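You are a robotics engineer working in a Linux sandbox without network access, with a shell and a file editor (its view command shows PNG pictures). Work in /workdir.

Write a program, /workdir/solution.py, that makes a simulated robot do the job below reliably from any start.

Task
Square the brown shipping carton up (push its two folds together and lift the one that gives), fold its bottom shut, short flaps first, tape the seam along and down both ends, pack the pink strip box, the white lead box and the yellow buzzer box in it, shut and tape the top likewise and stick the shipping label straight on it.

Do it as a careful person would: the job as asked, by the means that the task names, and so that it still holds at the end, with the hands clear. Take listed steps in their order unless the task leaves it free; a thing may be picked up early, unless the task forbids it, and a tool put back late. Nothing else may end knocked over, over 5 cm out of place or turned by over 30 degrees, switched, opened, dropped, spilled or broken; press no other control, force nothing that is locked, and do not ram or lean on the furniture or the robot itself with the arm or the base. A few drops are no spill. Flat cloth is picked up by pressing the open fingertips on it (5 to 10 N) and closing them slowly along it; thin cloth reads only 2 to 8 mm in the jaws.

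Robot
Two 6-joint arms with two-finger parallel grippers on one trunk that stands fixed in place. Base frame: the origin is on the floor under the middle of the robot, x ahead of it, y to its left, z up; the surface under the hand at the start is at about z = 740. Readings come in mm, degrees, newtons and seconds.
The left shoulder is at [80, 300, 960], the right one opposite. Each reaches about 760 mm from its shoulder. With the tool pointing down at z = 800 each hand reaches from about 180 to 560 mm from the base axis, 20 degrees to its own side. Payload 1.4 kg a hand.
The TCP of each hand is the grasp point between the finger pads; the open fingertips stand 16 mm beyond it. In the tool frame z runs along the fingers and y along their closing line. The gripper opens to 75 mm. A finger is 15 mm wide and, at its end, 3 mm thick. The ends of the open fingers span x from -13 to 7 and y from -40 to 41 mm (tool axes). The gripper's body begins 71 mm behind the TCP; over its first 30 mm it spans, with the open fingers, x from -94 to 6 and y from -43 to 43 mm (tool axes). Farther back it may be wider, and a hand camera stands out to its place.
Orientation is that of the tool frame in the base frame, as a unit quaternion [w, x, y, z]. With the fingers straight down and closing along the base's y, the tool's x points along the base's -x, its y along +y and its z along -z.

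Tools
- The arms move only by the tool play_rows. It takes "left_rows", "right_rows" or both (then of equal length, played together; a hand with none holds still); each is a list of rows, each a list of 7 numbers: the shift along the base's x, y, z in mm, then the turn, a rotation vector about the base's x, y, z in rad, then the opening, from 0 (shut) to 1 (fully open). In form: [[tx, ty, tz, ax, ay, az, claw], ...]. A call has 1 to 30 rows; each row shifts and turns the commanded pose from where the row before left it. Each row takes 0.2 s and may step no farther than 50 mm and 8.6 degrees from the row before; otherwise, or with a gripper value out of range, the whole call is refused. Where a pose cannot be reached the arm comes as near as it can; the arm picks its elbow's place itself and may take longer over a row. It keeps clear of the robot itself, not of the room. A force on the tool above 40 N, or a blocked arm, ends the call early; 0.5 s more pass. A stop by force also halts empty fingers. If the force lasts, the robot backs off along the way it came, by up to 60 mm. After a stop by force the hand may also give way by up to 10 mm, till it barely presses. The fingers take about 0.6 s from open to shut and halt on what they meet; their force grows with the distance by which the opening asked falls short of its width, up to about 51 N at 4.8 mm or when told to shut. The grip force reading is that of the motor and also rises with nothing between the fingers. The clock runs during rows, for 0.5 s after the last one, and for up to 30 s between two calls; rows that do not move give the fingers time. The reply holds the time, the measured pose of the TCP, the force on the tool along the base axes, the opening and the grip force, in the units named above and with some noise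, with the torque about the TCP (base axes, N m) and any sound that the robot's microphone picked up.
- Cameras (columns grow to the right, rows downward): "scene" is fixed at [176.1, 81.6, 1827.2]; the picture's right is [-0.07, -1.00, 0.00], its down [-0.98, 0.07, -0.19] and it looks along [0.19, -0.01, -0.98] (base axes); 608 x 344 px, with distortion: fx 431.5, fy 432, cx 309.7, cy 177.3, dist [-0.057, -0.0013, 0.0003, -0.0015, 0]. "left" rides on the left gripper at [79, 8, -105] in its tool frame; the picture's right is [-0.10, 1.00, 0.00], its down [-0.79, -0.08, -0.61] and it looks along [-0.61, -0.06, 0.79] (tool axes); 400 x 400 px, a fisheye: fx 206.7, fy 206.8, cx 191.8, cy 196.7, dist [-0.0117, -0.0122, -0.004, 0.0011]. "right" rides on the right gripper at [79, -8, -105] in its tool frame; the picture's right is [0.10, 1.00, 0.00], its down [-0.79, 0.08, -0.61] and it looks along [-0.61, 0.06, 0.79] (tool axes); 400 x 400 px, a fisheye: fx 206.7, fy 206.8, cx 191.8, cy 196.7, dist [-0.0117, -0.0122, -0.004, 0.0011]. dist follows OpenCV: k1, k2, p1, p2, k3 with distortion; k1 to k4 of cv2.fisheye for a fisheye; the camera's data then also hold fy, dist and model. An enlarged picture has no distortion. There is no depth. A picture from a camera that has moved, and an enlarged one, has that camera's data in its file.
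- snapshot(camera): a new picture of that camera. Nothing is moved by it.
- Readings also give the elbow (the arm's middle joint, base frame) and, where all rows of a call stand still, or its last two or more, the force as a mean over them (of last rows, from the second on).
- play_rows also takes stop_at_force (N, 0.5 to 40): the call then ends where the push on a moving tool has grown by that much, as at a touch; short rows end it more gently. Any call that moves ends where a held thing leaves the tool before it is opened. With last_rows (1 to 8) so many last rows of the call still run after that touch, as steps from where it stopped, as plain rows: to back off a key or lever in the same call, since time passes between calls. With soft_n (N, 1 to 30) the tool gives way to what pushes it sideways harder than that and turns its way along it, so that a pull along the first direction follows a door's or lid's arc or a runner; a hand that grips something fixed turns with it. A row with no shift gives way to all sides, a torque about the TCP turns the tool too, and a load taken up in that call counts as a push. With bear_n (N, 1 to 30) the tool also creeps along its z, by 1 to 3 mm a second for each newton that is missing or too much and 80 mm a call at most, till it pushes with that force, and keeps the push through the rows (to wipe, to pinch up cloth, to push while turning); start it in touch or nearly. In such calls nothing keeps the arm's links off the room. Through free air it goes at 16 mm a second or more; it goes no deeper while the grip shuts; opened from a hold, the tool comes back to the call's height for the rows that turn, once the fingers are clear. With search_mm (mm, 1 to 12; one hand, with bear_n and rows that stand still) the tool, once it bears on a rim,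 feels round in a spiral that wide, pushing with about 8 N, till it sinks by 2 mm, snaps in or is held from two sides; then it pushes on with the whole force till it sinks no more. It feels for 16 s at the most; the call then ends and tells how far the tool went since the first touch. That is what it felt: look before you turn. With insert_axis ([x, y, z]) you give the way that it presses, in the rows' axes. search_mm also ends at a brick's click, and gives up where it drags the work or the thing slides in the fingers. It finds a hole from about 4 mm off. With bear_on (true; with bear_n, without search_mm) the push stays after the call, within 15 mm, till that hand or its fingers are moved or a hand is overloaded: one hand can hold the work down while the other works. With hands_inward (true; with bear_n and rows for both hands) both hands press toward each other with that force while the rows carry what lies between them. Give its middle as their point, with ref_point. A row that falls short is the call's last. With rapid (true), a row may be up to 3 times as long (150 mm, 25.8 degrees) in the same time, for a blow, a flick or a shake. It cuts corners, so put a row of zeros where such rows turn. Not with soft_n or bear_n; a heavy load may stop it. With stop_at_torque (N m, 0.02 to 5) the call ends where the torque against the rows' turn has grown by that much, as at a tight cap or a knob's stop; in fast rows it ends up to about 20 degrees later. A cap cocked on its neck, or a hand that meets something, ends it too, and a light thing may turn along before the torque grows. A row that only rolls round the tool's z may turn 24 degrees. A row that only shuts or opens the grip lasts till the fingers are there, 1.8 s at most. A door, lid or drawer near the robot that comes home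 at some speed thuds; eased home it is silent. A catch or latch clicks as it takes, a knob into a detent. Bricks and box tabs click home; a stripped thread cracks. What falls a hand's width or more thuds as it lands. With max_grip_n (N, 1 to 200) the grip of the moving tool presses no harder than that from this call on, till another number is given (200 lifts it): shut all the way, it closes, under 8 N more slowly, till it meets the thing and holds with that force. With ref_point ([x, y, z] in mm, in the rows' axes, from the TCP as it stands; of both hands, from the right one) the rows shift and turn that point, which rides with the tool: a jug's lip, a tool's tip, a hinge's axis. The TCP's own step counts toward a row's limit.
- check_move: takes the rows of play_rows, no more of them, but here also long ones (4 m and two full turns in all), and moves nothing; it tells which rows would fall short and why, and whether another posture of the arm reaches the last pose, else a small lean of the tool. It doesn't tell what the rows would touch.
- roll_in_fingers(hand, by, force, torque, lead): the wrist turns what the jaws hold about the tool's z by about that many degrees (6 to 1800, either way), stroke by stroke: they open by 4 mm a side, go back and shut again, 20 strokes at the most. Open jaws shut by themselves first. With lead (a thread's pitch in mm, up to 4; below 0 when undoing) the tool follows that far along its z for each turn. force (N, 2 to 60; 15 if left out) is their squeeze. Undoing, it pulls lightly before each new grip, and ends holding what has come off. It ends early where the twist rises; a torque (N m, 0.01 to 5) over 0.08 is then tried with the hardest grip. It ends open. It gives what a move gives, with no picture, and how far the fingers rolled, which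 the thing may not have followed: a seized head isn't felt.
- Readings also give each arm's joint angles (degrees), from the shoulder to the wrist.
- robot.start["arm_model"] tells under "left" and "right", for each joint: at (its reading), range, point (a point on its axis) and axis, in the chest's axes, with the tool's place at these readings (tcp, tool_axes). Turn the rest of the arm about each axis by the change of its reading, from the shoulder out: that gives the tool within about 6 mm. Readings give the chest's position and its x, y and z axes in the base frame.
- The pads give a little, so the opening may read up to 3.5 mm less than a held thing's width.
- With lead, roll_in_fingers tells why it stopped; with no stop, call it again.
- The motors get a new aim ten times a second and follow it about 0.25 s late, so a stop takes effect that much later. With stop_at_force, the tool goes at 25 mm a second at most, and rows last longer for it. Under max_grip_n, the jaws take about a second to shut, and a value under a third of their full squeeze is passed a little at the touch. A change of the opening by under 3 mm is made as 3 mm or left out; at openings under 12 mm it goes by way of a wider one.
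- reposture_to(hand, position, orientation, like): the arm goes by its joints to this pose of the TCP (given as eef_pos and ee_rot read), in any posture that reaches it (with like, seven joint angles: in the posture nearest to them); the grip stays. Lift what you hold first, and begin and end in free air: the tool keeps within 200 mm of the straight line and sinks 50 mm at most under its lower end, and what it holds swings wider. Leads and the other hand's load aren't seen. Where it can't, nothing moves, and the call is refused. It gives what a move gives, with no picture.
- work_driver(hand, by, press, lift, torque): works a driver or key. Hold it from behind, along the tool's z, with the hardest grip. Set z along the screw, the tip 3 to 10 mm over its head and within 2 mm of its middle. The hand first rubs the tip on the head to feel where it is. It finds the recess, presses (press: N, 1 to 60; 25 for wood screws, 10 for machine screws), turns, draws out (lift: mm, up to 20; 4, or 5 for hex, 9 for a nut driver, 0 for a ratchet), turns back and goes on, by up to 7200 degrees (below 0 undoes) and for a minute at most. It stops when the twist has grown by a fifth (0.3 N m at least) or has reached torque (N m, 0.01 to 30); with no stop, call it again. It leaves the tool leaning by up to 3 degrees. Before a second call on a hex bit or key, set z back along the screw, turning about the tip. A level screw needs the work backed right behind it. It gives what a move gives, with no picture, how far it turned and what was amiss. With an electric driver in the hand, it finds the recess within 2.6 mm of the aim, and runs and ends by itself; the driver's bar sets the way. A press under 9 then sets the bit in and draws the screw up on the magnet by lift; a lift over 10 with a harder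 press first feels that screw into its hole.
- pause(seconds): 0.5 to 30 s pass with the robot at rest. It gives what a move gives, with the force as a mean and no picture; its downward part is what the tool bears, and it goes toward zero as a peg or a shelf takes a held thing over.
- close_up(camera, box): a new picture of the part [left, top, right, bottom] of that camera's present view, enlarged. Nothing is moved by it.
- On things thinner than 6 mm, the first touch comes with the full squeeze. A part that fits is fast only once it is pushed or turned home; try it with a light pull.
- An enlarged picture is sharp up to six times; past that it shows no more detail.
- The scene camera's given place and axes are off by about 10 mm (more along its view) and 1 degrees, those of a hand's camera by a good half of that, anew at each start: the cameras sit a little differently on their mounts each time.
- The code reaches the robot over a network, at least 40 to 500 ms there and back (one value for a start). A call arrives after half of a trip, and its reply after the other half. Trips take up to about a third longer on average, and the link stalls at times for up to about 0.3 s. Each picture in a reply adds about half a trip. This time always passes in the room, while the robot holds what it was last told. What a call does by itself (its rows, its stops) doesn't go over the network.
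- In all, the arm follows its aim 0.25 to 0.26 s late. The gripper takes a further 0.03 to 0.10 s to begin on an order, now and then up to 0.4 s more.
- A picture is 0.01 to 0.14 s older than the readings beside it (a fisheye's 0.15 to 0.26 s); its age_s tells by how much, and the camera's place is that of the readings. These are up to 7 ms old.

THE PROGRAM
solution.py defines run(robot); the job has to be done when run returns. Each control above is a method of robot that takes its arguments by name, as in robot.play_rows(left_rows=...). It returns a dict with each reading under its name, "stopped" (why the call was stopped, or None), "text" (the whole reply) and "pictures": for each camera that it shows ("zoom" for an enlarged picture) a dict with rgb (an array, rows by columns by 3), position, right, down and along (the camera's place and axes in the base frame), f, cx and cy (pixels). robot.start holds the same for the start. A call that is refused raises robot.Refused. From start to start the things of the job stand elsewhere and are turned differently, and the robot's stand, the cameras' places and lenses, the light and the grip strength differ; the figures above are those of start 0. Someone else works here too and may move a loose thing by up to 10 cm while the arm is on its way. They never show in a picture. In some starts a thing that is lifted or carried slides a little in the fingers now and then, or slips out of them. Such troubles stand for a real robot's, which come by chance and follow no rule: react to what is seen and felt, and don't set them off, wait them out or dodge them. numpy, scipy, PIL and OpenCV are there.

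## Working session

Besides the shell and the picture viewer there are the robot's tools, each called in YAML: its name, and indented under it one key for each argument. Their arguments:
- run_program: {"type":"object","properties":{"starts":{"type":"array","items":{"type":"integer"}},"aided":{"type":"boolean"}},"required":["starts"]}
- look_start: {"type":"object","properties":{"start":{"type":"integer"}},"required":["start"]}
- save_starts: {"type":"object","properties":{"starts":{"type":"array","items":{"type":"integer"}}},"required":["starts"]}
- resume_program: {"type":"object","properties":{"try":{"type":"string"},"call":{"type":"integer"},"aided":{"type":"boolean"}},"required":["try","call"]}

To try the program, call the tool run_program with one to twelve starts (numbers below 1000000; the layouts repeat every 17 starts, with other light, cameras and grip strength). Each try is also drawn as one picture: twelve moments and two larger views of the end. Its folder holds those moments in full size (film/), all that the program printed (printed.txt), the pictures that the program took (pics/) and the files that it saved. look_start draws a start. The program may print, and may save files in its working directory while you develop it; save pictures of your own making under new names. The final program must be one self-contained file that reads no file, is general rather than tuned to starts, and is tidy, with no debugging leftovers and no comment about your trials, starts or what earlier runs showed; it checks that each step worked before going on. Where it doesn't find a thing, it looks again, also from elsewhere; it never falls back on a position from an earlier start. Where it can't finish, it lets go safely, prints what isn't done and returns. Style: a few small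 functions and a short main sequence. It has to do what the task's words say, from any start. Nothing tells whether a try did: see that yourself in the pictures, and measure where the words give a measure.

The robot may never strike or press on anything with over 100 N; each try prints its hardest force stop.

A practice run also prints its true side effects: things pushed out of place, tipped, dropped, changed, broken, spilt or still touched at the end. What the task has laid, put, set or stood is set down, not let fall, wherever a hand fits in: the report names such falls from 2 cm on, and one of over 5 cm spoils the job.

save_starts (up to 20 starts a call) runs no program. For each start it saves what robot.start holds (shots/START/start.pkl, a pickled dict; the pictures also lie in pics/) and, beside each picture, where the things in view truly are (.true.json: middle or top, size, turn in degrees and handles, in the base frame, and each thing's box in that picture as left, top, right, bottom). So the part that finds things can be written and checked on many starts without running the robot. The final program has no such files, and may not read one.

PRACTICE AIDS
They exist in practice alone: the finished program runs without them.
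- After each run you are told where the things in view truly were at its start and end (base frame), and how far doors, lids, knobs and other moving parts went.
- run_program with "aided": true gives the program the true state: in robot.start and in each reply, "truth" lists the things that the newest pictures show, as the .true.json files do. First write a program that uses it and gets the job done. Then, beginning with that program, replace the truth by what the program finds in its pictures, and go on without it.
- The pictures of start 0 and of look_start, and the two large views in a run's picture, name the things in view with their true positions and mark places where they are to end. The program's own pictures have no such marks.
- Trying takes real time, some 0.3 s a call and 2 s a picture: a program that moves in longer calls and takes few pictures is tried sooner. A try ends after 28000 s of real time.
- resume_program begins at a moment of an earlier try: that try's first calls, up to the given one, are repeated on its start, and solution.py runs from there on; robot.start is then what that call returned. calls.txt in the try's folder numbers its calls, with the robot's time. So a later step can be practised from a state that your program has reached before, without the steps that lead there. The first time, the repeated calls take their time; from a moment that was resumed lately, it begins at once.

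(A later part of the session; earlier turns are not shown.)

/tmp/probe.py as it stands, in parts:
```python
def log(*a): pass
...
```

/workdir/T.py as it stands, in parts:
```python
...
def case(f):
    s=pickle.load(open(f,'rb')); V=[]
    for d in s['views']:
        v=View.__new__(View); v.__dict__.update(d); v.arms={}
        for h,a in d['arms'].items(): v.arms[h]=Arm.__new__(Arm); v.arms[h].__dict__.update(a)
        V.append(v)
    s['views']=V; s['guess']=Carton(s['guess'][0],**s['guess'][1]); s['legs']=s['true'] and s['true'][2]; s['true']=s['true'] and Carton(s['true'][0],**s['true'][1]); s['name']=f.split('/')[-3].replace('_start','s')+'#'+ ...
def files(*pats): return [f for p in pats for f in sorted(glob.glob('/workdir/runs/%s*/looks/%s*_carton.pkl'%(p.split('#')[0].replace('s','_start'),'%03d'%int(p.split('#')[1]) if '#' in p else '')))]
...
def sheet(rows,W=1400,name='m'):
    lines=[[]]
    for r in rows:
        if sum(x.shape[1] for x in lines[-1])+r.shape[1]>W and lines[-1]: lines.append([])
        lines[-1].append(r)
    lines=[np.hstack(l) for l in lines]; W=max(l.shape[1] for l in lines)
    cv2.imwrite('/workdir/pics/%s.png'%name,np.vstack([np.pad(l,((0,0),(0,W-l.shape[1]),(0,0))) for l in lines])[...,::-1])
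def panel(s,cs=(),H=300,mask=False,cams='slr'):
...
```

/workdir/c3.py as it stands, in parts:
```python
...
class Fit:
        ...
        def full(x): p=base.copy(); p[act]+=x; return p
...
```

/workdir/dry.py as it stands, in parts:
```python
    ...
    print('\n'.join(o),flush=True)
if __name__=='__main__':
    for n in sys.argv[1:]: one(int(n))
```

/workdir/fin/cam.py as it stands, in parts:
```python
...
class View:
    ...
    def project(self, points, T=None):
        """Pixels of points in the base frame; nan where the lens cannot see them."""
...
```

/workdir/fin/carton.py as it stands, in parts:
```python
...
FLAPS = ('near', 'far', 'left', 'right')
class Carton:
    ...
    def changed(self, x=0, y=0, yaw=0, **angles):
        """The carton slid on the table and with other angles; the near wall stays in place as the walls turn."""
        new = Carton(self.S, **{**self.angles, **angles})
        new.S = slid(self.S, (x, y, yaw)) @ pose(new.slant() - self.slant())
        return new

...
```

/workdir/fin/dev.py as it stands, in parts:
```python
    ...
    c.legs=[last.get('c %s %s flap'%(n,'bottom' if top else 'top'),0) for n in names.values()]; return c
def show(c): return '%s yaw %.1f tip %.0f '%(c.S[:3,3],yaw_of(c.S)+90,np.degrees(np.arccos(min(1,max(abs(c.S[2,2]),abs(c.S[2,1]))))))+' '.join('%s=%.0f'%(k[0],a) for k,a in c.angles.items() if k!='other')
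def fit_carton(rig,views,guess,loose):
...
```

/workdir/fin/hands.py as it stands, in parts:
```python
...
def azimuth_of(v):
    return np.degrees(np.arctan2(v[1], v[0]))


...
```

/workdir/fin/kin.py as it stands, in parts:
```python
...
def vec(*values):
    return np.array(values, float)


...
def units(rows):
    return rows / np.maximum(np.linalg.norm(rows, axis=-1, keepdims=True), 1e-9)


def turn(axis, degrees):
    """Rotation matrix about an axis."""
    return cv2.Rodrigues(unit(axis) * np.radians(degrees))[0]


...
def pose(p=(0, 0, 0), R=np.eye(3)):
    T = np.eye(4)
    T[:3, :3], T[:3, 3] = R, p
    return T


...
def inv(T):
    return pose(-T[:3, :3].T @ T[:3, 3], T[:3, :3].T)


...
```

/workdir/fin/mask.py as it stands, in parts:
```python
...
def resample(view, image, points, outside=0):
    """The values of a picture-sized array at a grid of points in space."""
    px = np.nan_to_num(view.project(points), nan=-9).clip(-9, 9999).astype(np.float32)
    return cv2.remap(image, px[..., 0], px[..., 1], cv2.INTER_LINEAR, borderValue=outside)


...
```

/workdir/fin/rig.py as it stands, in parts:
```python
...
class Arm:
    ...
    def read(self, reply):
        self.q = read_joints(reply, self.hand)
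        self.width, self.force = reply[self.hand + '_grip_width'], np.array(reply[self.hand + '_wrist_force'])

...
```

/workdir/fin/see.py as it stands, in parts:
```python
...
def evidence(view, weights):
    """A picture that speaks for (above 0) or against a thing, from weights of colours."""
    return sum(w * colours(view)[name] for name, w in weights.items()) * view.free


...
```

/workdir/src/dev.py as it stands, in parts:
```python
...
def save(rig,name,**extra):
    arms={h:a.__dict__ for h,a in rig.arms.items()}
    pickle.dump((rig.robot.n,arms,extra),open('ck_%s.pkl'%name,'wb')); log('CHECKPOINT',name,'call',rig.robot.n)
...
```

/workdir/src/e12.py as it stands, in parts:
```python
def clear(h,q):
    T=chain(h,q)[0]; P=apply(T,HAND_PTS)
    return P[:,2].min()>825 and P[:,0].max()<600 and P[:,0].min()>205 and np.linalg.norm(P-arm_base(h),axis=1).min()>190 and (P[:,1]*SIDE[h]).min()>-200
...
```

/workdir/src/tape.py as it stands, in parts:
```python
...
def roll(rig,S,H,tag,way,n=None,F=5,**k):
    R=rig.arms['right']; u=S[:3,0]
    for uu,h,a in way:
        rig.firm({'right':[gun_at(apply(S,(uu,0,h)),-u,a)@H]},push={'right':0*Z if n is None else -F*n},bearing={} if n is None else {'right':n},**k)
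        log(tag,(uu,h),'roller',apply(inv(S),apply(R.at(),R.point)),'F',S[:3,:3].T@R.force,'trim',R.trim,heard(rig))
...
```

View /workdir/pics/m.png

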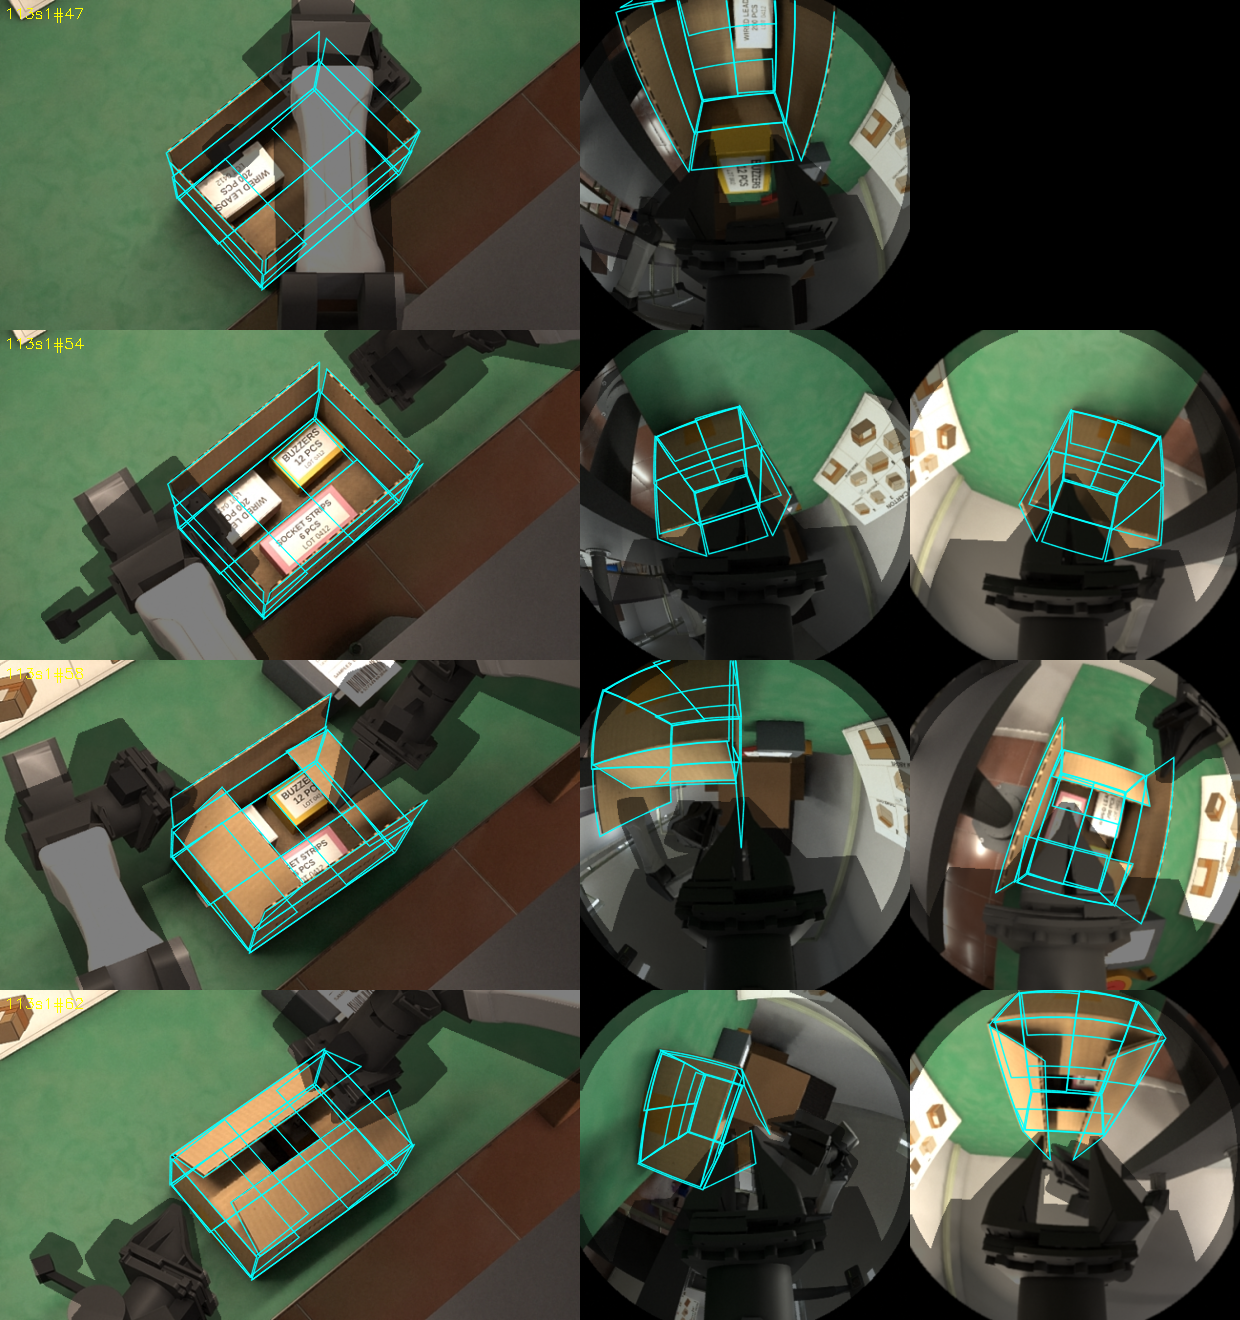

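```bash
cd /workdir; cat > fin/track.py <<'E'
from carton import *

EDGE_SPOTS = np.array([np.roll((1, side, along), 0) if k == 0 else (1, along, side) for k in (0, 1) for side in (-1, 1) for along in np.linspace(-0.86, 0.86, 7)], float)
EDGE_OUT = np.where(np.abs(EDGE_SPOTS) == 1, EDGE_SPOTS, 0) * (0, 1, 1)
EDGE_RUN = np.abs(EDGE_OUT[:, [0, 2, 1]])
CARTON = {'card': 1, 'tape': 0.8, 'green': -1, 'grey': -0.8, 'pink': -0.3, 'yellow': -0.3, 'red': -0.3}
TICKS = np.linspace(-1, 1, 41)
NAMES = ('x', 'y', 'yaw', 'walls', *FLAPS)


def depths(panels, eye, points):
    """How far behind each point its line of sight passes through each panel; inf where it misses."""
    normals = units(np.cross(panels[:, 1], panels[:, 2]))
    local = np.linalg.inv(np.stack([panels[:, 1], panels[:, 2], normals], 1))
    start, ways = (eye - panels[:, :1]) @ local, units(points - eye) @ local
    far = -start[..., 2] / (ways[..., 2] + 1e-9)
    hit = (np.abs(start + far[..., None] * ways).max(-1) < 1) & (far > 0)
    return np.where(hit, far - np.linalg.norm(points - eye, axis=1), np.inf)


def edge_profiles(view, carton, reach):
    """For the edge spots that a view shows: their numbers, their directions across the edge, and how well the picture fits each shift that way."""
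    panels, eye = carton.panels(), view.T[:3, 3]
    points, runs, outs = ((table @ panels).reshape(-1, 3) for table in (EDGE_SPOTS, EDGE_RUN, EDGE_OUT))
    normals = units(np.cross(runs, outs))
    across = units(np.cross(runs, points - eye))
    across *= np.sign((across * outs).sum(1))[:, None]
    points = points + 2 * np.abs((normals * across).sum(1))[:, None] * across
    beyond = depths(panels, eye, points + 3.5 * across)
    parallel = np.abs(normals[::len(EDGE_SPOTS)] @ normals.T) > 0.94
    px = view.project(points + np.array([0 * across, across, units(runs)]))
    shown = np.flatnonzero((beyond.min(0) > -12) & ~(parallel & (beyond < 25)).any(0) & (depths(panels, eye, points - 2.5 * across).min(0) > -25)
                           & np.isfinite(px).all((0, 2)) & (resample(view, view.free, points[None])[0] > 0.5))
    if not len(shown):
        return shown, across[shown], np.zeros((0, len(TICKS))), np.zeros(0), np.zeros(0)
    spot, step, run = (a[shown, None, None] for a in (px[0], px[1] - px[0], px[2] - px[0]))
    scale = np.linalg.norm(step, axis=-1, keepdims=True)
    lines = spot + reach * TICKS[:, None] * step + vec(-2.5, 0, 2.5)[:, None, None] * run
    half = np.maximum(reach / 40, 1.0 / scale) * step
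    inner, outer = (cv2.remap(view.layers, (lines + s * half).reshape(len(shown), -1, 2).astype(np.float32), None, cv2.INTER_LINEAR).reshape(len(shown), 3, -1, 4) for s in (-1, 1))
    free = np.minimum(inner[..., 3], outer[..., 3]).min(1) > 0.99
    change = ((inner - outer)[..., :2].mean(1) ** 2).sum(-1)
    edge = change / (change + 60) * free
    edge -= edge.mean(1, keepdims=True)
    card = (inner + outer)[..., 2].mean(1) / 2
    outline = np.isinf(beyond.min(0))[shown]
    side = np.tanh((TICKS[:, None] - TICKS) * 40) * np.exp(-np.abs(TICKS[:, None] - TICKS) * 3)
    contrast = card @ (side / np.abs(side).sum(1, keepdims=True)).T
    weight = np.sqrt(np.linalg.norm(runs[shown], axis=1) / 60) * (0.8 if view.camera == 'scene' else np.minimum(1, scale.ravel() / 0.9))
    fit = np.where(outline[:, None], 0.7 * edge + 1.2 * contrast - 0.5, 0.6 * edge - 0.1 - (-card).clip(0) * 0)
    return shown, across[shown], fit * weight[:, None], weight, outline


def varied(carton, change):
    return carton.changed(*change[:3], **{name: carton.angles[name] + c for name, c in zip(NAMES[3:], change[3:])})


def strayed(carton, guess):
    """The change that leads from the guess to the carton."""
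    turns = {name: carton.angles[name] for name in NAMES[3:]}
    S = guess.changed(**turns).S
    yaw = azimuth_of(turn(Z, -azimuth_of(S[:3, 0])) @ carton.S[:3, 0])
    return np.r_[(carton.S - S)[:2, 3], yaw, [turns[name] - guess.angles[name] for name in turns]]


def refine(views, carton, reach, guess, spread):
    """Shift the carton's edges by up to reach so that they fit the pictures best; also gives the fit."""
    spots = [(EDGE_SPOTS @ varied(carton, change).panels()).reshape(-1, 3) for change in np.eye(9, 8)]
    found = [edge_profiles(view, carton, reach) for view in views]
    shown, across, fits, weights, outline = (np.concatenate(part) for part in zip(*found))
    slopes = ((np.array(spots[:-1]) - spots[-1])[:, shown] * across).sum(2)
    fits = np.pad(gaussian_filter1d(fits, max(1.5, 1.2 * 20 / reach), axis=1, mode='nearest'), ((0, 0), (1, 1)), 'minimum')
    rows, off = np.arange(len(shown)), strayed(carton, guess)

    def score(changes):
        ticks = (changes @ slopes * (20 / reach) + 21.5).clip(0, 42).astype(int)
        return fits[rows, ticks].sum(1) - 1.5 * np.log1p(((off + changes) / spread) ** 2).sum(1)
    random = np.random.default_rng(0)
    middle, width = np.zeros(8), np.minimum(reach * vec(0.4, 0.4, 0.15, 0.2, 0.3, 0.3, 0.3, 0.3), spread)
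    for _ in range(8):
        changes = middle + width * random.normal(size=(250, 8)) * (np.arange(250) > 0)[:, None]
        best = changes[np.argsort(-score(changes))[:20]]
        middle, width = best.mean(0), 0.3 * width + 0.7 * best.std(0)
    return varied(carton, middle), score(middle[None])[0], weights[outline > 0].sum()


def prepare(view):
    card = evidence(view, CARTON)
    logs = 100 * np.log(cv2.GaussianBlur(view.rgb.astype(np.float32), (0, 0), 0.7) + 8)
    view.layers = np.dstack([logs.mean(2), 1.5 * (logs[..., 0] - logs[..., 1]), card, view.free]).astype(np.float32)


def track(views, guess, loose):
    for view in views:
        prepare(view)
    spread = vec(12, 12, 4, *(25 if name in loose else 3 for name in NAMES[3:]))

    def settled(carton, reaches=(30, 14, 8)):
        for reach in reaches:
            carton, score, size = refine(views, carton, reach, guess, spread)
        return carton, score, size
    best = max(settled(guess), settled(guess, (12, 8)), key=lambda b: b[1])
    for name in loose:
        trials = [settled(best[0].changed(**{name: angle}), (12,)) for angle in range(2, 104, 12)]
        best = max(best, settled(max(trials, key=lambda b: b[1])[0], (14, 8)), key=lambda b: b[1])
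    best[0].fit = best[1], best[2]
    return best[0]
E
head -30 fin/kin.py; cat build.py
cat > tt.py <<'E'
import sys
exec(open('/workdir/T.py').read())
from scipy.ndimage import gaussian_filter1d
def err(c,t):
    d=(c.S@pose(-25*Z))[:3,3]-(t.S@pose(-25*Z))[:3,3]
    return np.r_[d[:2],azimuth_of(turn(Z,-azimuth_of(t.S[:3,0]))@c.S[:3,0]),[c.angles[k]-t.angles[k] for k in NAMES[3:]]]
def tip(c): return np.degrees(np.arccos(min(1,max(abs(c.S[2,2]),abs(c.S[2,1])))))
def one(f):
    s=case(f); t=s['true']
    if t is None: return
    g=s['guess']; P=float(os.environ.get('P',0))
    if P:
        r=np.random.default_rng(int(f[-14:-11])); a=r.uniform(0,7); g=g.changed(P*np.cos(a),P*np.sin(a),r.normal()*P/8)
    t0=time.process_time(); c=track(s['views'],g,s['loose']); e=err(c,t)
    return s['name'],s['step'][:14],''.join(v.camera[0] for v in s['views']),''.join(k[0] for k in s['loose']),err(g,t),e,c.fit,tip(t),time.process_time()-t0
if __name__=='__main__':
    import multiprocessing as mp
    R=[r for r in mp.Pool(2).map(one,files(*sys.argv[1:]),4) if r]
    E=np.array([r[5] for r in R]); d=np.hypot(E[:,0],E[:,1]); bad=(d>float(os.environ.get('D',6)))|(np.abs(E[:,2])>2.5)|(np.abs(E[:,3])>5)|(np.abs(E[:,4:]).max(1)>10)
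    for r,b in zip(R,bad):
        if b: print(*r[:4],'g',*r[4].round().astype(int),'| e',*r[5].round().astype(int),'fit %.0f/%.0f'%r[6],'tip %.0f'%r[7])
    print(len(R),'bad',bad.sum(),'pos median %.1f p90 %.1f'%(np.median(d),np.percentile(d,90)),'angles p90',np.percentile(np.abs(E[:,2:]),90,axis=0),'cpu %.1f'%np.mean([r[8] for r in R]),'fit ratio pct',np.percentile([r[6][0]/r[6][1] for r in R],(0,5,50)).round(2).tolist())
E
time python3 tt.py 104 105 109 111 112 113 114
```

```text
import copy
import itertools
import re
from functools import partial
import numpy as np
import cv2
from scipy.optimize import minimize
from scipy.sparse import coo_matrix
from scipy.sparse.csgraph import connected_components
from scipy.spatial.distance import cdist
from scipy.spatial.transform import Rotation

X, Y, Z = np.eye(3)
SIDE = {'left': 1, 'right': -1}
DOWN = np.diag([-1.0, 1.0, -1.0])
JOINT_LOW = np.array([-140, -88, 16, -88, -88, -118.0])
JOINT_HIGH = np.array([140, 118, 175, 88, 88, 118.0])
WRIST_IN_TOOL = np.array([-44.0, 0.0, -166.3])
UPPER_ARM, FOREARM, FOREARM_BEND, WRIST_LINK = 264.0, 252.25, np.radians(13.77), 74.0


def vec(*values):
    return np.array(values, float)


def unit(v):
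    return np.asarray(v, float) / np.linalg.norm(v)


def units(rows):
import sys,re
out=''
for f in sys.argv[1:]:
    t=open(f).read()
    t=re.sub(r'^from [a-z]+ import \*\n','',t,flags=re.M)
    out+=t+'\n\n'
open('/workdir/solution.py','w').write(out)
compile(out,'solution.py','exec')
104s0#7 03_square_up slr w g -6 -37 4 6 0 0 0 0 | e 7 -60 4 -17 3 2 2 1 fit -30/171 tip 16
104s0#8 04_stand_botto slr w g -42 -21 21 47 -1 0 1 0 | e -7 -25 10 -6 3 1 -1 -1 fit -30/178 tip 0
104s1#8 03_square_up slr w g -2 -39 4 7 0 0 0 0 | e 1 -21 4 6 1 1 1 1 fit -20/188 tip 16
104s1#9 04_stand_botto slr w g -47 -24 22 48 -1 0 0 0 | e -10 -35 12 -4 4 1 0 -1 fit -25/175 tip 0
104s1#12 04_stand_botto slr w g -72 15 -2 38 0 12 0 0 | e -61 8 1 39 -1 17 1 0 fit -42/156 tip 19
105s1#10 04_stand_botto slr w g -31 -11 -1 22 0 6 0 0 | e -16 -17 0 20 -1 12 0 2 fit -43/154 tip 7
109s1#20 06_fold_long_f slr fn g 0 1 -1 -1 1 0 2 0 | e 1 -2 0 0 3 13 2 0 fit 10/125 tip 0
109s1#21 06_fold_long_f slr fn g -13 -7 -3 -1 48 -1 1 0 | e 0 -2 0 0 0 12 2 1 fit -1/122 tip 0
111s1#20 06_fold_long_f slr fn g -1 0 -1 -1 1 0 2 -3 | e 0 -2 0 0 3 14 1 -2 fit 9/126 tip 0
111s1#21 06_fold_long_f slr fn g -5 1 -1 -3 -6 -2 1 0 | e 0 0 0 -1 6 12 2 -2 fit 15/135 tip 0
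113s1#59 11_fold_long_f slr fn g 0 -1 -1 0 3 0 0 2 | e -1 -1 -1 1 4 14 -1 2 fit 17/127 tip 0
114s0#21 06_fold_long_f slr fn g -2 0 -1 0 14 -2 0 0 | e 1 -2 1 -1 36 0 1 0 fit 9/121 tip 0
114s0#22 06_fold_long_f slr fn g -35 5 0 0 62 50 1 0 | e -1 3 -1 -1 66 55 1 1 fit -2/168 tip 0
114s0#23 06_fold_long_f slr fn g -6 3 2 0 21 6 1 0 | e 0 2 0 -1 69 -1 1 0 fit 28/201 tip 0
114s3#25 06_fold_long_f slr fn g -1 0 -1 0 18 -1 0 0 | e 2 -4 0 -1 36 -4 0 -1 fit 7/129 tip 0
114s3#26 06_fold_long_f slr fn g -33 5 1 0 65 50 1 0 | e -2 1 -1 1 69 1 2 0 fit -15/157 tip 0
114s8#24 06_fold_long_f slr fn g -29 0 0 -2 56 50 2 2 | e -1 0 0 0 33 -2 2 2 fit 12/155 tip 0
114s9#10 03_square_up slr w g 3 -2 0 0 0 0 0 0 | e 2 2 0 1 11 2 -4 0 fit 21/218 tip 0
114s9#11 03_square_up slr w g -7 33 7 84 0 0 0 0 | e 3 -12 2 2 2 0 -2 0 fit -4/177 tip 0
135 bad 19 pos median 1.7 p90 3.6 angles p90 [0.9 1.7 4.7 3.6 2.6 2.1] cpu 0.4 fit ratio pct [-0.28, -0.07, 0.14]
real	0m36.329s
user	0m57.045s
sys	0m1.017s
```

```bash
cd /workdir; cat > tv.py <<'E'
exec(open('/workdir/tt.py').read().split("if __name__")[0])
rows=[]
for f in files(*sys.argv[1:]):
    s=case(f); c=track(s['views'],s['guess'],s['loose']); t=s['true']; sp=vec(12,12,4,*(25 if n in s['loose'] else 3 for n in NAMES[3:]))
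    print(s['name'],{k:round(a) for k,a in t.angles.items()},s['legs'],'fit',np.round(c.fit),'true fit',np.round(refine(s['views'],t,8,s['guess'],sp)[1:]))
    rows.append(panel(s,[t,c],H=int(os.environ.get('H',330))))
sheet(rows)
E
python3 tv.py 114s0#21 114s0#23 114s8#24 113s1#59
```

```text
114s0#21 {'walls': 88, 'other': 0, 'near': 46, 'far': 69, 'left': 89, 'right': 89} [1.4, -0.1, -0.2, -1.3] fit [  9. 121.] true fit [  6. 125.]
114s0#23 {'walls': 88, 'other': 0, 'near': 25, 'far': 40, 'left': 88, 'right': 88} [1.4, -0.3, -0.2, -1.2] fit [ 28. 201.] true fit [ 28. 206.]
114s8#24 {'walls': 89, 'other': 0, 'near': 34, 'far': 40, 'left': 87, 'right': 88} [1.4, -1.9, -0.0, 0.0] fit [ 12. 155.] true fit [ 13. 158.]
113s1#59 {'walls': 93, 'other': 90, 'near': -1, 'far': 68, 'left': 89, 'right': 87} [89.9, 89.8, 89.7, 89.7] fit [ 17. 127.] true fit [ 17. 119.]
```

View /workdir/pics/m.png

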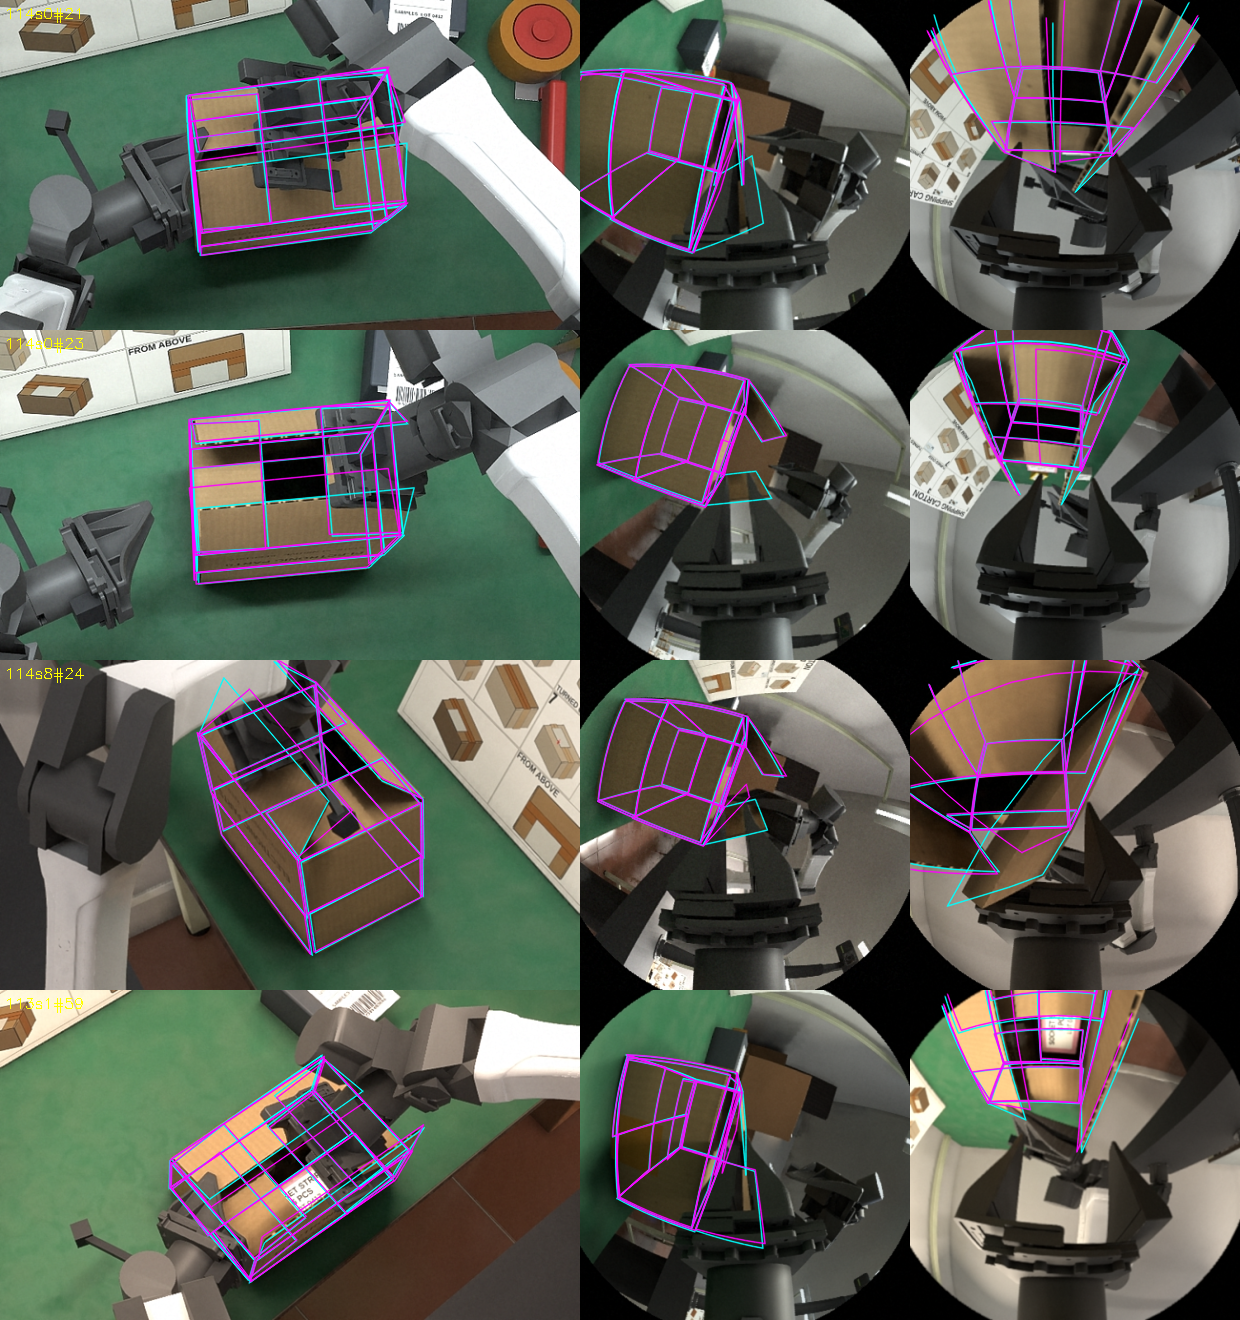

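```bash
cd /workdir; python3 - <<'E'
s=open('fin/track.py').read()
a=s.index("    change = ((inner - outer)"); b=s.index("def varied")
s=s[:a]+'''    change = ((inner - outer)[..., :2].mean(1) ** 2).sum(-1)
    edge = change / (change + 60) * free
    card = (inner + outer)[..., 2].mean(1) / 2
    outline = np.isinf(beyond.min(0))[shown]
    behind = np.exp(-np.abs(TICKS[:, None] - TICKS) * 3) * (TICKS[:, None] > TICKS + 0.06) / 5
    weight = np.sqrt(np.linalg.norm(runs[shown], axis=1) / 60) * (0.8 if view.camera == 'scene' else np.minimum(1, scale.ravel() / 0.9))
    FEAT.append((view.camera, shown, outline, weight, edge, card, free, beyond.min(0)[shown], change))  #D
    inside, outside = (free - card) @ behind.T, card @ behind
    fit = edge - edge.mean(1, keepdims=True) * free - 0.1 * free - 0.6 * inside - 0.5 * outline[:, None] * outside
    return shown, across[shown], fit * weight[:, None], weight, outline


'''+s[b:]
s=s.replace("NAMES = (","FEAT = __import__('collections').deque(maxlen=9)  #D\nNAMES = (")
open('fin/track.py','w').write(s)
E
cat > tf.py <<'E'
exec(open('/workdir/tt.py').read().split("if __name__")[0])
def feats(f):
    s=case(f); t=s['true']
    if t is None or tip(t)>4: return []
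    V=s['views']; [prepare(v) for v in V]; out=[]; r=np.random.default_rng(0)
    t=refine(V,t,6,t,vec(3,3,1,1,2,2,2,2))[0]
    def add(c,lab,only=None):
        for v in V:
            FEAT.clear(); edge_profiles(v,c,10)
            if not FEAT: continue
            cam,shown,outline,w,edge,card,free,bey,ch=FEAT[0]
            k=np.ones(len(shown),bool) if only is None else shown//28==only
            e=gaussian_filter1d(edge,2.4,axis=1)[:,20]
            out.append(np.c_[np.full(len(w),lab),np.full(len(w),cam=='scene'),outline,w,e,edge.mean(1),card[:,4:16].mean(1),card[:,25:37].mean(1),free[:,4:37].mean(1),np.where(outline,999,bey),edge[:,16:25].max(1)][k])
    add(t,1)
    for _ in range(2): add(t.changed(*r.choice([-1,1],2)*r.uniform(7,25,2),r.normal()*3),0)
    for i,n in enumerate(FLAPS):
        if t.angles[n]>15 or n in s['loose']:
            add(t,3,3*i+1)
            for _ in range(2):
                a=r.uniform(0,95)
                if abs(a-t.angles[n])>15: add(t.changed(**{n:a}),2,3*i+1)
    return out
import multiprocessing as mp
A=np.vstack([a for o in mp.Pool(2).map(feats,files('105','109','111','112','113','114'),4) for a in o]); np.save('/tmp/A.npy',A)
np.set_printoptions(precision=2,suppress=True,linewidth=200)
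for sc in (1,0):
  for name,m in (('outline',A[:,2]>0),('crease',A[:,9]<12),('occl',(A[:,9]>=12)&(A[:,2]==0))):
    for lab in (1,0,3,2):
        k=m&(A[:,0]==lab)&(A[:,1]==sc)&(A[:,8]>0.8); print('scene' if sc else 'hand',name,lab,k.sum(),'e emean in out emax',A[k][:,[4,5,6,7,10]].mean(0),'e pct',np.percentile(A[k,4],(10,50,90)),'in pct',np.percentile(A[k,6],(5,15,50)))
E
python3 tf.py
```

```text
scene outline 1 9816 e emean in out emax [ 0.83  0.46  0.79 -0.75  0.94] e pct [0.56 0.91 0.96] in pct [-0.06  0.66  0.92]
scene outline 0 19503 e emean in out emax [ 0.24  0.27  0.04 -0.15  0.37] e pct [0.01 0.11 0.75] in pct [-1.  -1.   0.2]
scene outline 3 1442 e emean in out emax [ 0.8   0.39  0.79 -0.78  0.96] e pct [0.42 0.9  0.96] in pct [-0.01  0.65  0.93]
scene outline 2 2630 e emean in out emax [ 0.41  0.28 -0.05 -0.7   0.55] e pct [0.02 0.28 0.94] in pct [-1.   -1.   -0.24]
scene crease 1 2903 e emean in out emax [0.65 0.49 0.74 0.69 0.85] e pct [0.21 0.73 0.94] in pct [-0.48  0.35  0.96]
scene crease 0 5531 e emean in out emax [0.31 0.34 0.36 0.4  0.46] e pct [0.02 0.17 0.84] in pct [-1.   -1.    0.94]
scene crease 3 766 e emean in out emax [0.53 0.4  0.92 0.73 0.71] e pct [0.03 0.63 0.91] in pct [0.68 0.91 0.97]
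scene crease 2 656 e emean in out emax [0.5  0.39 0.63 0.71 0.7 ] e pct [0.04 0.53 0.91] in pct [-1.   -0.65  0.97]
scene occl 1 2935 e emean in out emax [0.53 0.38 0.9  0.79 0.74] e pct [0.09 0.58 0.9 ] in pct [0.65 0.9  0.96]
scene occl 0 5851 e emean in out emax [0.32 0.33 0.48 0.35 0.49] e pct [0.02 0.2  0.86] in pct [-1.   -0.75  0.96]
scene occl 3 1097 e emean in out emax [0.69 0.39 0.89 0.75 0.9 ] e pct [0.27 0.78 0.92] in pct [0.59 0.9  0.96]
scene occl 2 1564 e emean in out emax [0.34 0.27 0.72 0.67 0.5 ] e pct [0.01 0.2  0.86] in pct [-0.77  0.39  0.97]
hand outline 1 13686 e emean in out emax [ 0.78  0.49  0.79 -0.52  0.92] e pct [0.42 0.87 0.97] in pct [0.03 0.56 0.94]
hand outline 0 27470 e emean in out emax [ 0.31  0.32  0.31 -0.    0.44] e pct [0.02 0.17 0.87] in pct [-1.   -0.91  0.88]
hand outline 3 1478 e emean in out emax [ 0.73  0.45  0.82 -0.1   0.92] e pct [0.35 0.81 0.96] in pct [0.24 0.66 0.91]
hand outline 2 2868 e emean in out emax [0.34 0.29 0.34 0.   0.48] e pct [0.01 0.2  0.89] in pct [-1.   -0.79  0.89]
hand crease 1 5621 e emean in out emax [0.68 0.49 0.72 0.73 0.88] e pct [0.27 0.75 0.95] in pct [-0.53  0.29  0.94]
hand crease 0 11730 e emean in out emax [0.32 0.32 0.67 0.67 0.47] e pct [0.02 0.19 0.86] in pct [-0.79  0.01  0.96]
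hand crease 3 1753 e emean in out emax [0.66 0.45 0.85 0.84 0.9 ] e pct [0.28 0.73 0.92] in pct [0.13 0.83 0.96]
hand crease 2 1415 e emean in out emax [0.42 0.33 0.91 0.88 0.6 ] e pct [0.03 0.3  0.9 ] in pct [0.6  0.92 0.97]
hand occl 1 2167 e emean in out emax [0.65 0.45 0.88 0.66 0.88] e pct [0.21 0.73 0.94] in pct [0.44 0.88 0.96]
hand occl 0 3833 e emean in out emax [0.35 0.32 0.78 0.68 0.52] e pct [0.01 0.21 0.87] in pct [-0.72  0.71  0.96]
hand occl 3 962 e emean in out emax [0.76 0.48 0.9  0.78 0.93] e pct [0.4  0.84 0.97] in pct [0.64 0.87 0.95]
hand occl 2 1098 e emean in out emax [0.35 0.31 0.84 0.82 0.48] e pct [0.01 0.21 0.9 ] in pct [0.02 0.75 0.97]
```

```bash
cd /workdir; python3 - <<'E'
s=open('fin/track.py').read()
s=s.replace("half = np.maximum(reach / 40, 1.0 / scale) * step","half = np.maximum(max(PAR['h'], reach / 20), 1.0 / scale) * step")
s=s.replace("edge = change / (change + 60) * free","edge = change / (change + PAR['g']) * free")
s=s.replace("fit = edge - edge.mean(1, keepdims=True) * free - 0.1 * free - 0.6 * inside - 0.5 * outline[:, None] * outside","fit = edge - PAR['b'] * free - PAR['i'] * inside - PAR['o'] * outline[:, None] * outside")
s=s.replace("NAMES = (","PAR = {**dict(h=1.0, g=100, b=0.4, i=0.25, o=0.15, p=1.5), **eval('dict(%s)' % __import__('os').environ.get('PAR', ''))}  #D\nNAMES = (").replace("- 1.5 * np.log1p","- PAR['p'] * np.log1p")
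open('fin/track.py','w').write(s)
E
python3 tt.py 105 109 111 112 113 114; for p in b=0.3 g=200,b=0.3 o=0.05 ; do echo $p; PAR=$p python3 tt.py 105 109 111 112 113 114 | tail -1; done
```

```text
105s1#10 04_stand_botto slr w g -31 -11 -1 22 0 6 0 0 | e 3 -2 -1 4 -5 12 9 0 fit -13/121 tip 7
114s0#22 06_fold_long_f slr fn g -35 5 0 0 62 50 1 0 | e 0 2 0 -1 65 -1 -1 0 fit 31/165 tip 0
114s3#26 06_fold_long_f slr fn g -33 5 1 0 65 50 1 0 | e -42 4 -1 2 68 -16 -1 0 fit -8/124 tip 0
114s8#24 06_fold_long_f slr fn g -29 0 0 -2 56 50 2 2 | e -1 0 0 0 33 -2 2 2 fit 49/151 tip 0
114s9#10 03_square_up slr w g 3 -2 0 0 0 0 0 0 | e 3 2 0 1 18 2 -10 0 fit 59/220 tip 0
114s9#11 03_square_up slr w g -7 33 7 84 0 0 0 0 | e 4 -14 0 4 1 -2 -6 2 fit -14/171 tip 0
124 bad 6 pos median 1.7 p90 3.5 angles p90 [0.8 1.7 4.2 3.2 2.8 2.3] cpu 0.4 fit ratio pct [-0.1, 0.22, 0.35]
b=0.3
124 bad 6 pos median 1.7 p90 3.5 angles p90 [0.8 1.7 4.3 3.4 3.3 2.3] cpu 0.4 fit ratio pct [0.04, 0.37, 0.51]
g=200,b=0.3
124 bad 6 pos median 1.7 p90 3.4 angles p90 [0.8 1.6 4.4 3.5 3.  2.5] cpu 0.4 fit ratio pct [-0.1, 0.26, 0.39]
o=0.05
124 bad 5 pos median 1.7 p90 3.7 angles p90 [0.8 1.7 4.2 3.4 2.8 2.5] cpu 0.4 fit ratio pct [-0.18, 0.19, 0.32]
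```

```bash
cd /workdir; python3 tv.py 114s0#22 114s3#26 114s8#24 114s9#11
```

```text
114s0#22 {'walls': 88, 'other': 0, 'near': 28, 'far': 40, 'left': 88, 'right': 88} [1.4, -0.7, -0.2, -1.2] fit [ 31. 165.] true fit [ 29. 141.]
114s3#26 {'walls': 88, 'other': 0, 'near': 25, 'far': 40, 'left': 88, 'right': 88} [1.4, -0.4, -0.0, 0.0] fit [ -8. 124.] true fit [ 23. 141.]
114s8#24 {'walls': 89, 'other': 0, 'near': 34, 'far': 40, 'left': 87, 'right': 88} [1.4, -1.9, -0.0, 0.0] fit [ 49. 151.] true fit [ 53. 158.]
114s9#11 {'walls': 2, 'other': 0, 'near': 0, 'far': 0, 'left': 0, 'right': 0} [0.0, 0, -0.0, 0.0] fit [-14. 171.] true fit [ 50. 192.]
```

View /workdir/pics/m.png

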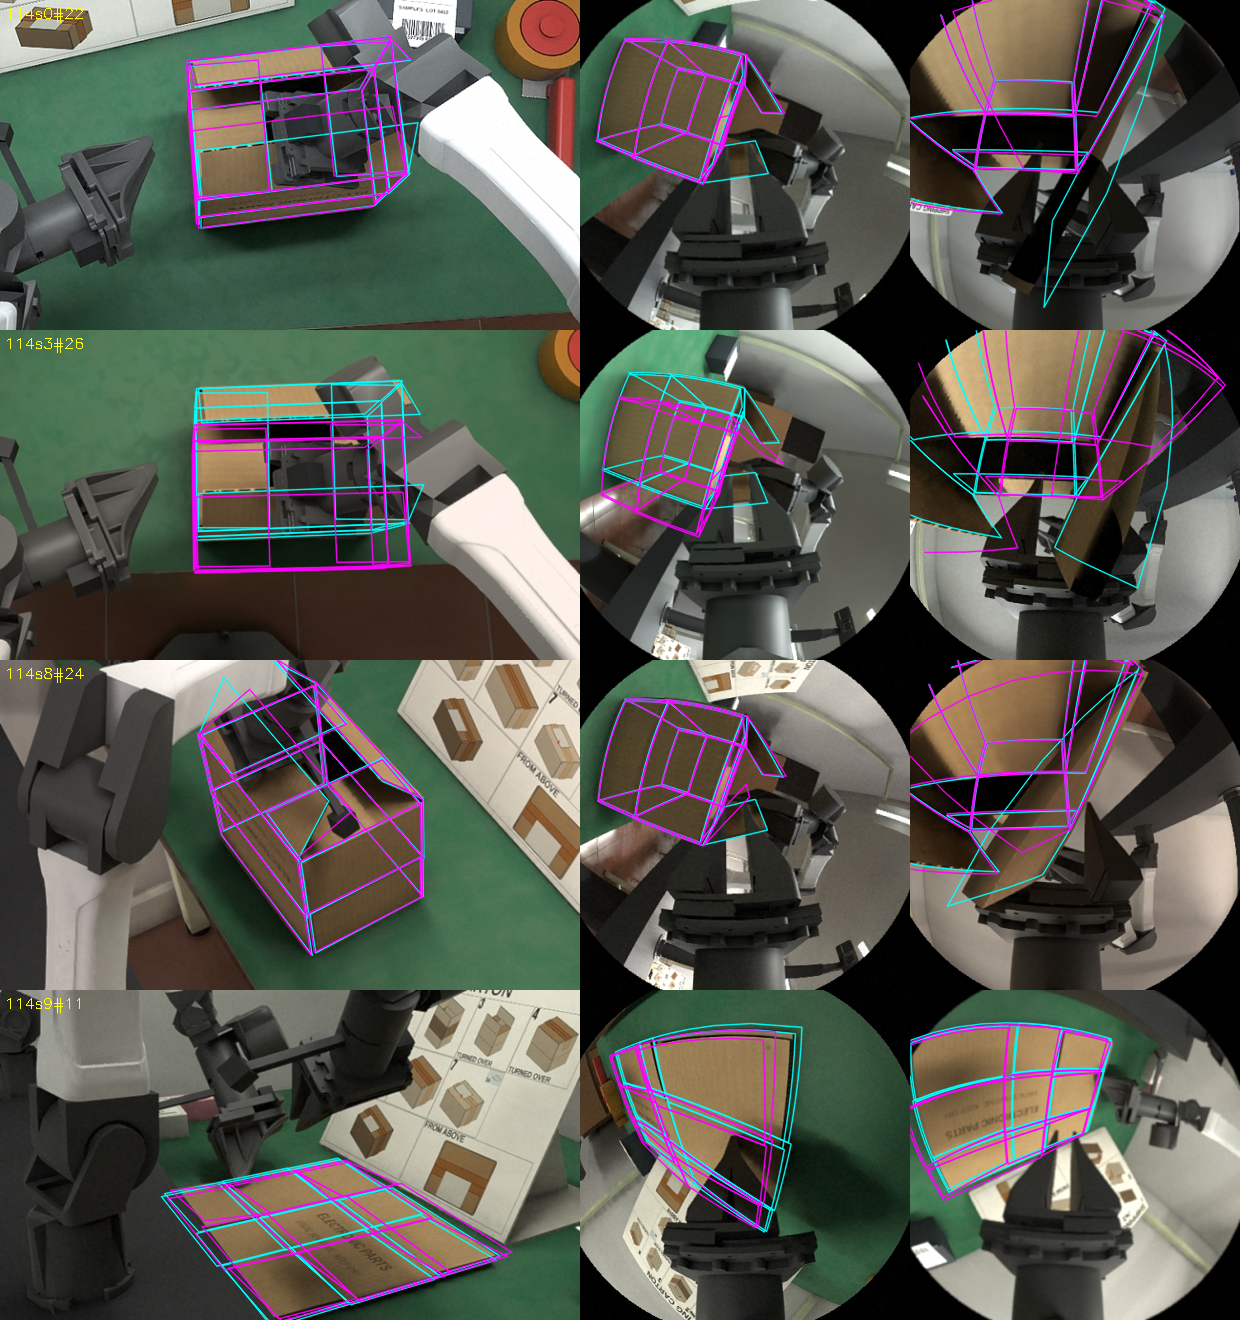

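```bash
cd /workdir; python3 - <<'E'
s=open('fin/track.py').read()
a=s.index("def track(")
s=s[:a]+'''def track(views, guess, loose):
    for view in views:
        prepare(view)
    spread = vec(12, 12, 4, *(25 if name in loose else 3 for name in NAMES[3:]))

    def best_of(cartons, *reaches):
        for reach in reaches:
            fits = sorted((refine(views, carton, reach, guess, spread) for carton in cartons), key=lambda fit: -fit[1])
            cartons = [fit[0] for fit in fits[:max(2, len(fits) // 4)]]
        return fits[0]

    def unfolded(best):
        for name in loose:
            tried = best_of([best[0].changed(**{name: angle}) for angle in range(2, 104, 12)], 14)[0]
            best = best_of([best[0], tried, tried], 8)
        return best
    best = unfolded(best_of([guess, best_of([guess], 32)[0]], 14, 8))
    if best[1] < PAR['q'] * best[2]:
        places = itertools.product(range(-90, 91, 36), range(-90, 91, 36))
        wide = [start.changed(x, y) for x, y in places for start in [guess, guess.changed(**best[0].angles)][:1 + bool(loose)]]
        best = max(best, unfolded(best_of(wide, 36, 22, 14, 8)), key=lambda fit: fit[1])
    best[0].fit = best[1], best[2]
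    return best[0]
'''
s=s.replace("max(1.5, 1.2 * 20 / reach)","max(PAR['s'], 1.2 * 20 / reach)").replace("p=1.5)","p=1.5, s=2, q=0.22, n=250)").replace("o=0.15","o=0.1")
s=s.replace("size=(250, 8)) * (np.arange(250) > 0)[:, None]","size=(PAR['n'], 8))")
open('fin/track.py','w').write(s)
E
for P in 0 15 30 90; do echo P=$P; P=$P python3 tt.py 109 111 112 113 114 | grep -v "114s0#22\|114s3#26\|114s8#24" | tail -12; done
```

```text
P=0
111s1#21 06_fold_long_f slr fn g -5 1 -1 -3 -6 -2 1 0 | e 0 0 0 -2 6 12 1 -1 fit 25/127 tip 0
114s9#10 03_square_up slr w g 3 -2 0 0 0 0 0 0 | e 2 3 0 1 18 2 -11 0 fit 51/218 tip 0
120 bad 5 pos median 1.7 p90 3.4 angles p90 [0.8 1.7 4.2 3.5 3.  2.5] cpu 0.6 fit ratio pct [0.16, 0.2, 0.34]
P=15
114s0#21 06_fold_long_f slr fn g 8 -11 2 0 14 -2 0 0 | e 1 -2 1 -1 37 -3 1 0 fit 24/127 tip 0
114s3#25 06_fold_long_f slr fn g 5 14 -1 0 18 -1 0 0 | e 2 -4 0 -1 39 -4 0 0 fit 32/128 tip 0
114s9#10 03_square_up slr w g 17 4 -1 0 0 0 0 0 | e 2 3 0 1 18 2 -11 0 fit 50/218 tip 0
120 bad 6 pos median 1.6 p90 3.4 angles p90 [0.8 1.7 4.5 3.  3.2 2.4] cpu 0.6 fit ratio pct [0.15, 0.21, 0.33]
P=30
114s9#10 03_square_up slr w g 31 9 -3 0 0 0 0 0 | e 2 2 0 1 19 2 -4 0 fit 46/214 tip 0
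120 bad 4 pos median 1.7 p90 3.3 angles p90 [0.8 1.7 4.7 3.2 2.9 2.4] cpu 0.6 fit ratio pct [0.13, 0.19, 0.31]
P=90
109s1#21 06_fold_long_f slr fn g 49 -72 14 -1 48 -1 1 0 | e 53 -147 9 -5 86 36 1 0 fit -11/108 tip 0
111s1#21 06_fold_long_f slr fn g 57 -64 16 -3 -6 -2 1 0 | e 0 0 0 -1 6 12 2 -1 fit 10/135 tip 0
112s1#55 10_fold_top_sh slr wlr g 97 -35 -35 -3 3 2 0 0 | e -3 12 -56 -19 2 1 2 36 fit -54/173 tip 0
113s1#55 10_fold_top_sh slr wlr g 97 -36 -33 -3 3 0 -1 -2 | e 36 -62 -28 -58 8 0 -31 -43 fit -59/145 tip 0
113s1#59 11_fold_long_f slr fn g -51 -76 17 0 3 0 0 2 | e -1 -1 -1 1 4 27 0 3 fit 35/134 tip 0
114s0#13 05_fold_bottom slr wl g 88 -20 -35 0 0 0 -1 1 | e 23 -77 -23 -42 0 0 -1 1 fit -31/117 tip 0
114s0#21 06_fold_long_f slr fn g 60 -65 16 0 14 -2 0 0 | e 12 -1 7 -6 -34 24 -1 0 fit -6/147 tip 0
114s3#13 04_stand_botto slr w g 87 -39 -35 0 0 0 0 0 | e 52 -85 -36 -71 0 0 0 0 fit -60/135 tip 0
114s8#13 04_stand_botto slr w g 92 -10 -34 -5 0 -1 0 0 | e 139 4 -33 15 0 -2 0 -2 fit -31/114 tip 0
114s9#10 03_square_up slr w g 86 31 -8 0 0 0 0 0 | e 2 2 0 1 19 2 -6 0 fit 38/212 tip 0
114s9#13 03_square_up slr w g 87 -46 -33 0 0 0 0 0 | e 73 6 0 0 3 0 0 0 fit -14/174 tip 0
120 bad 15 pos median 1.7 p90 4.8 angles p90 [0.9 1.9 4.8 4.  2.8 2.6] cpu 1.8 fit ratio pct [-0.44, -0.1, 0.27]
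```

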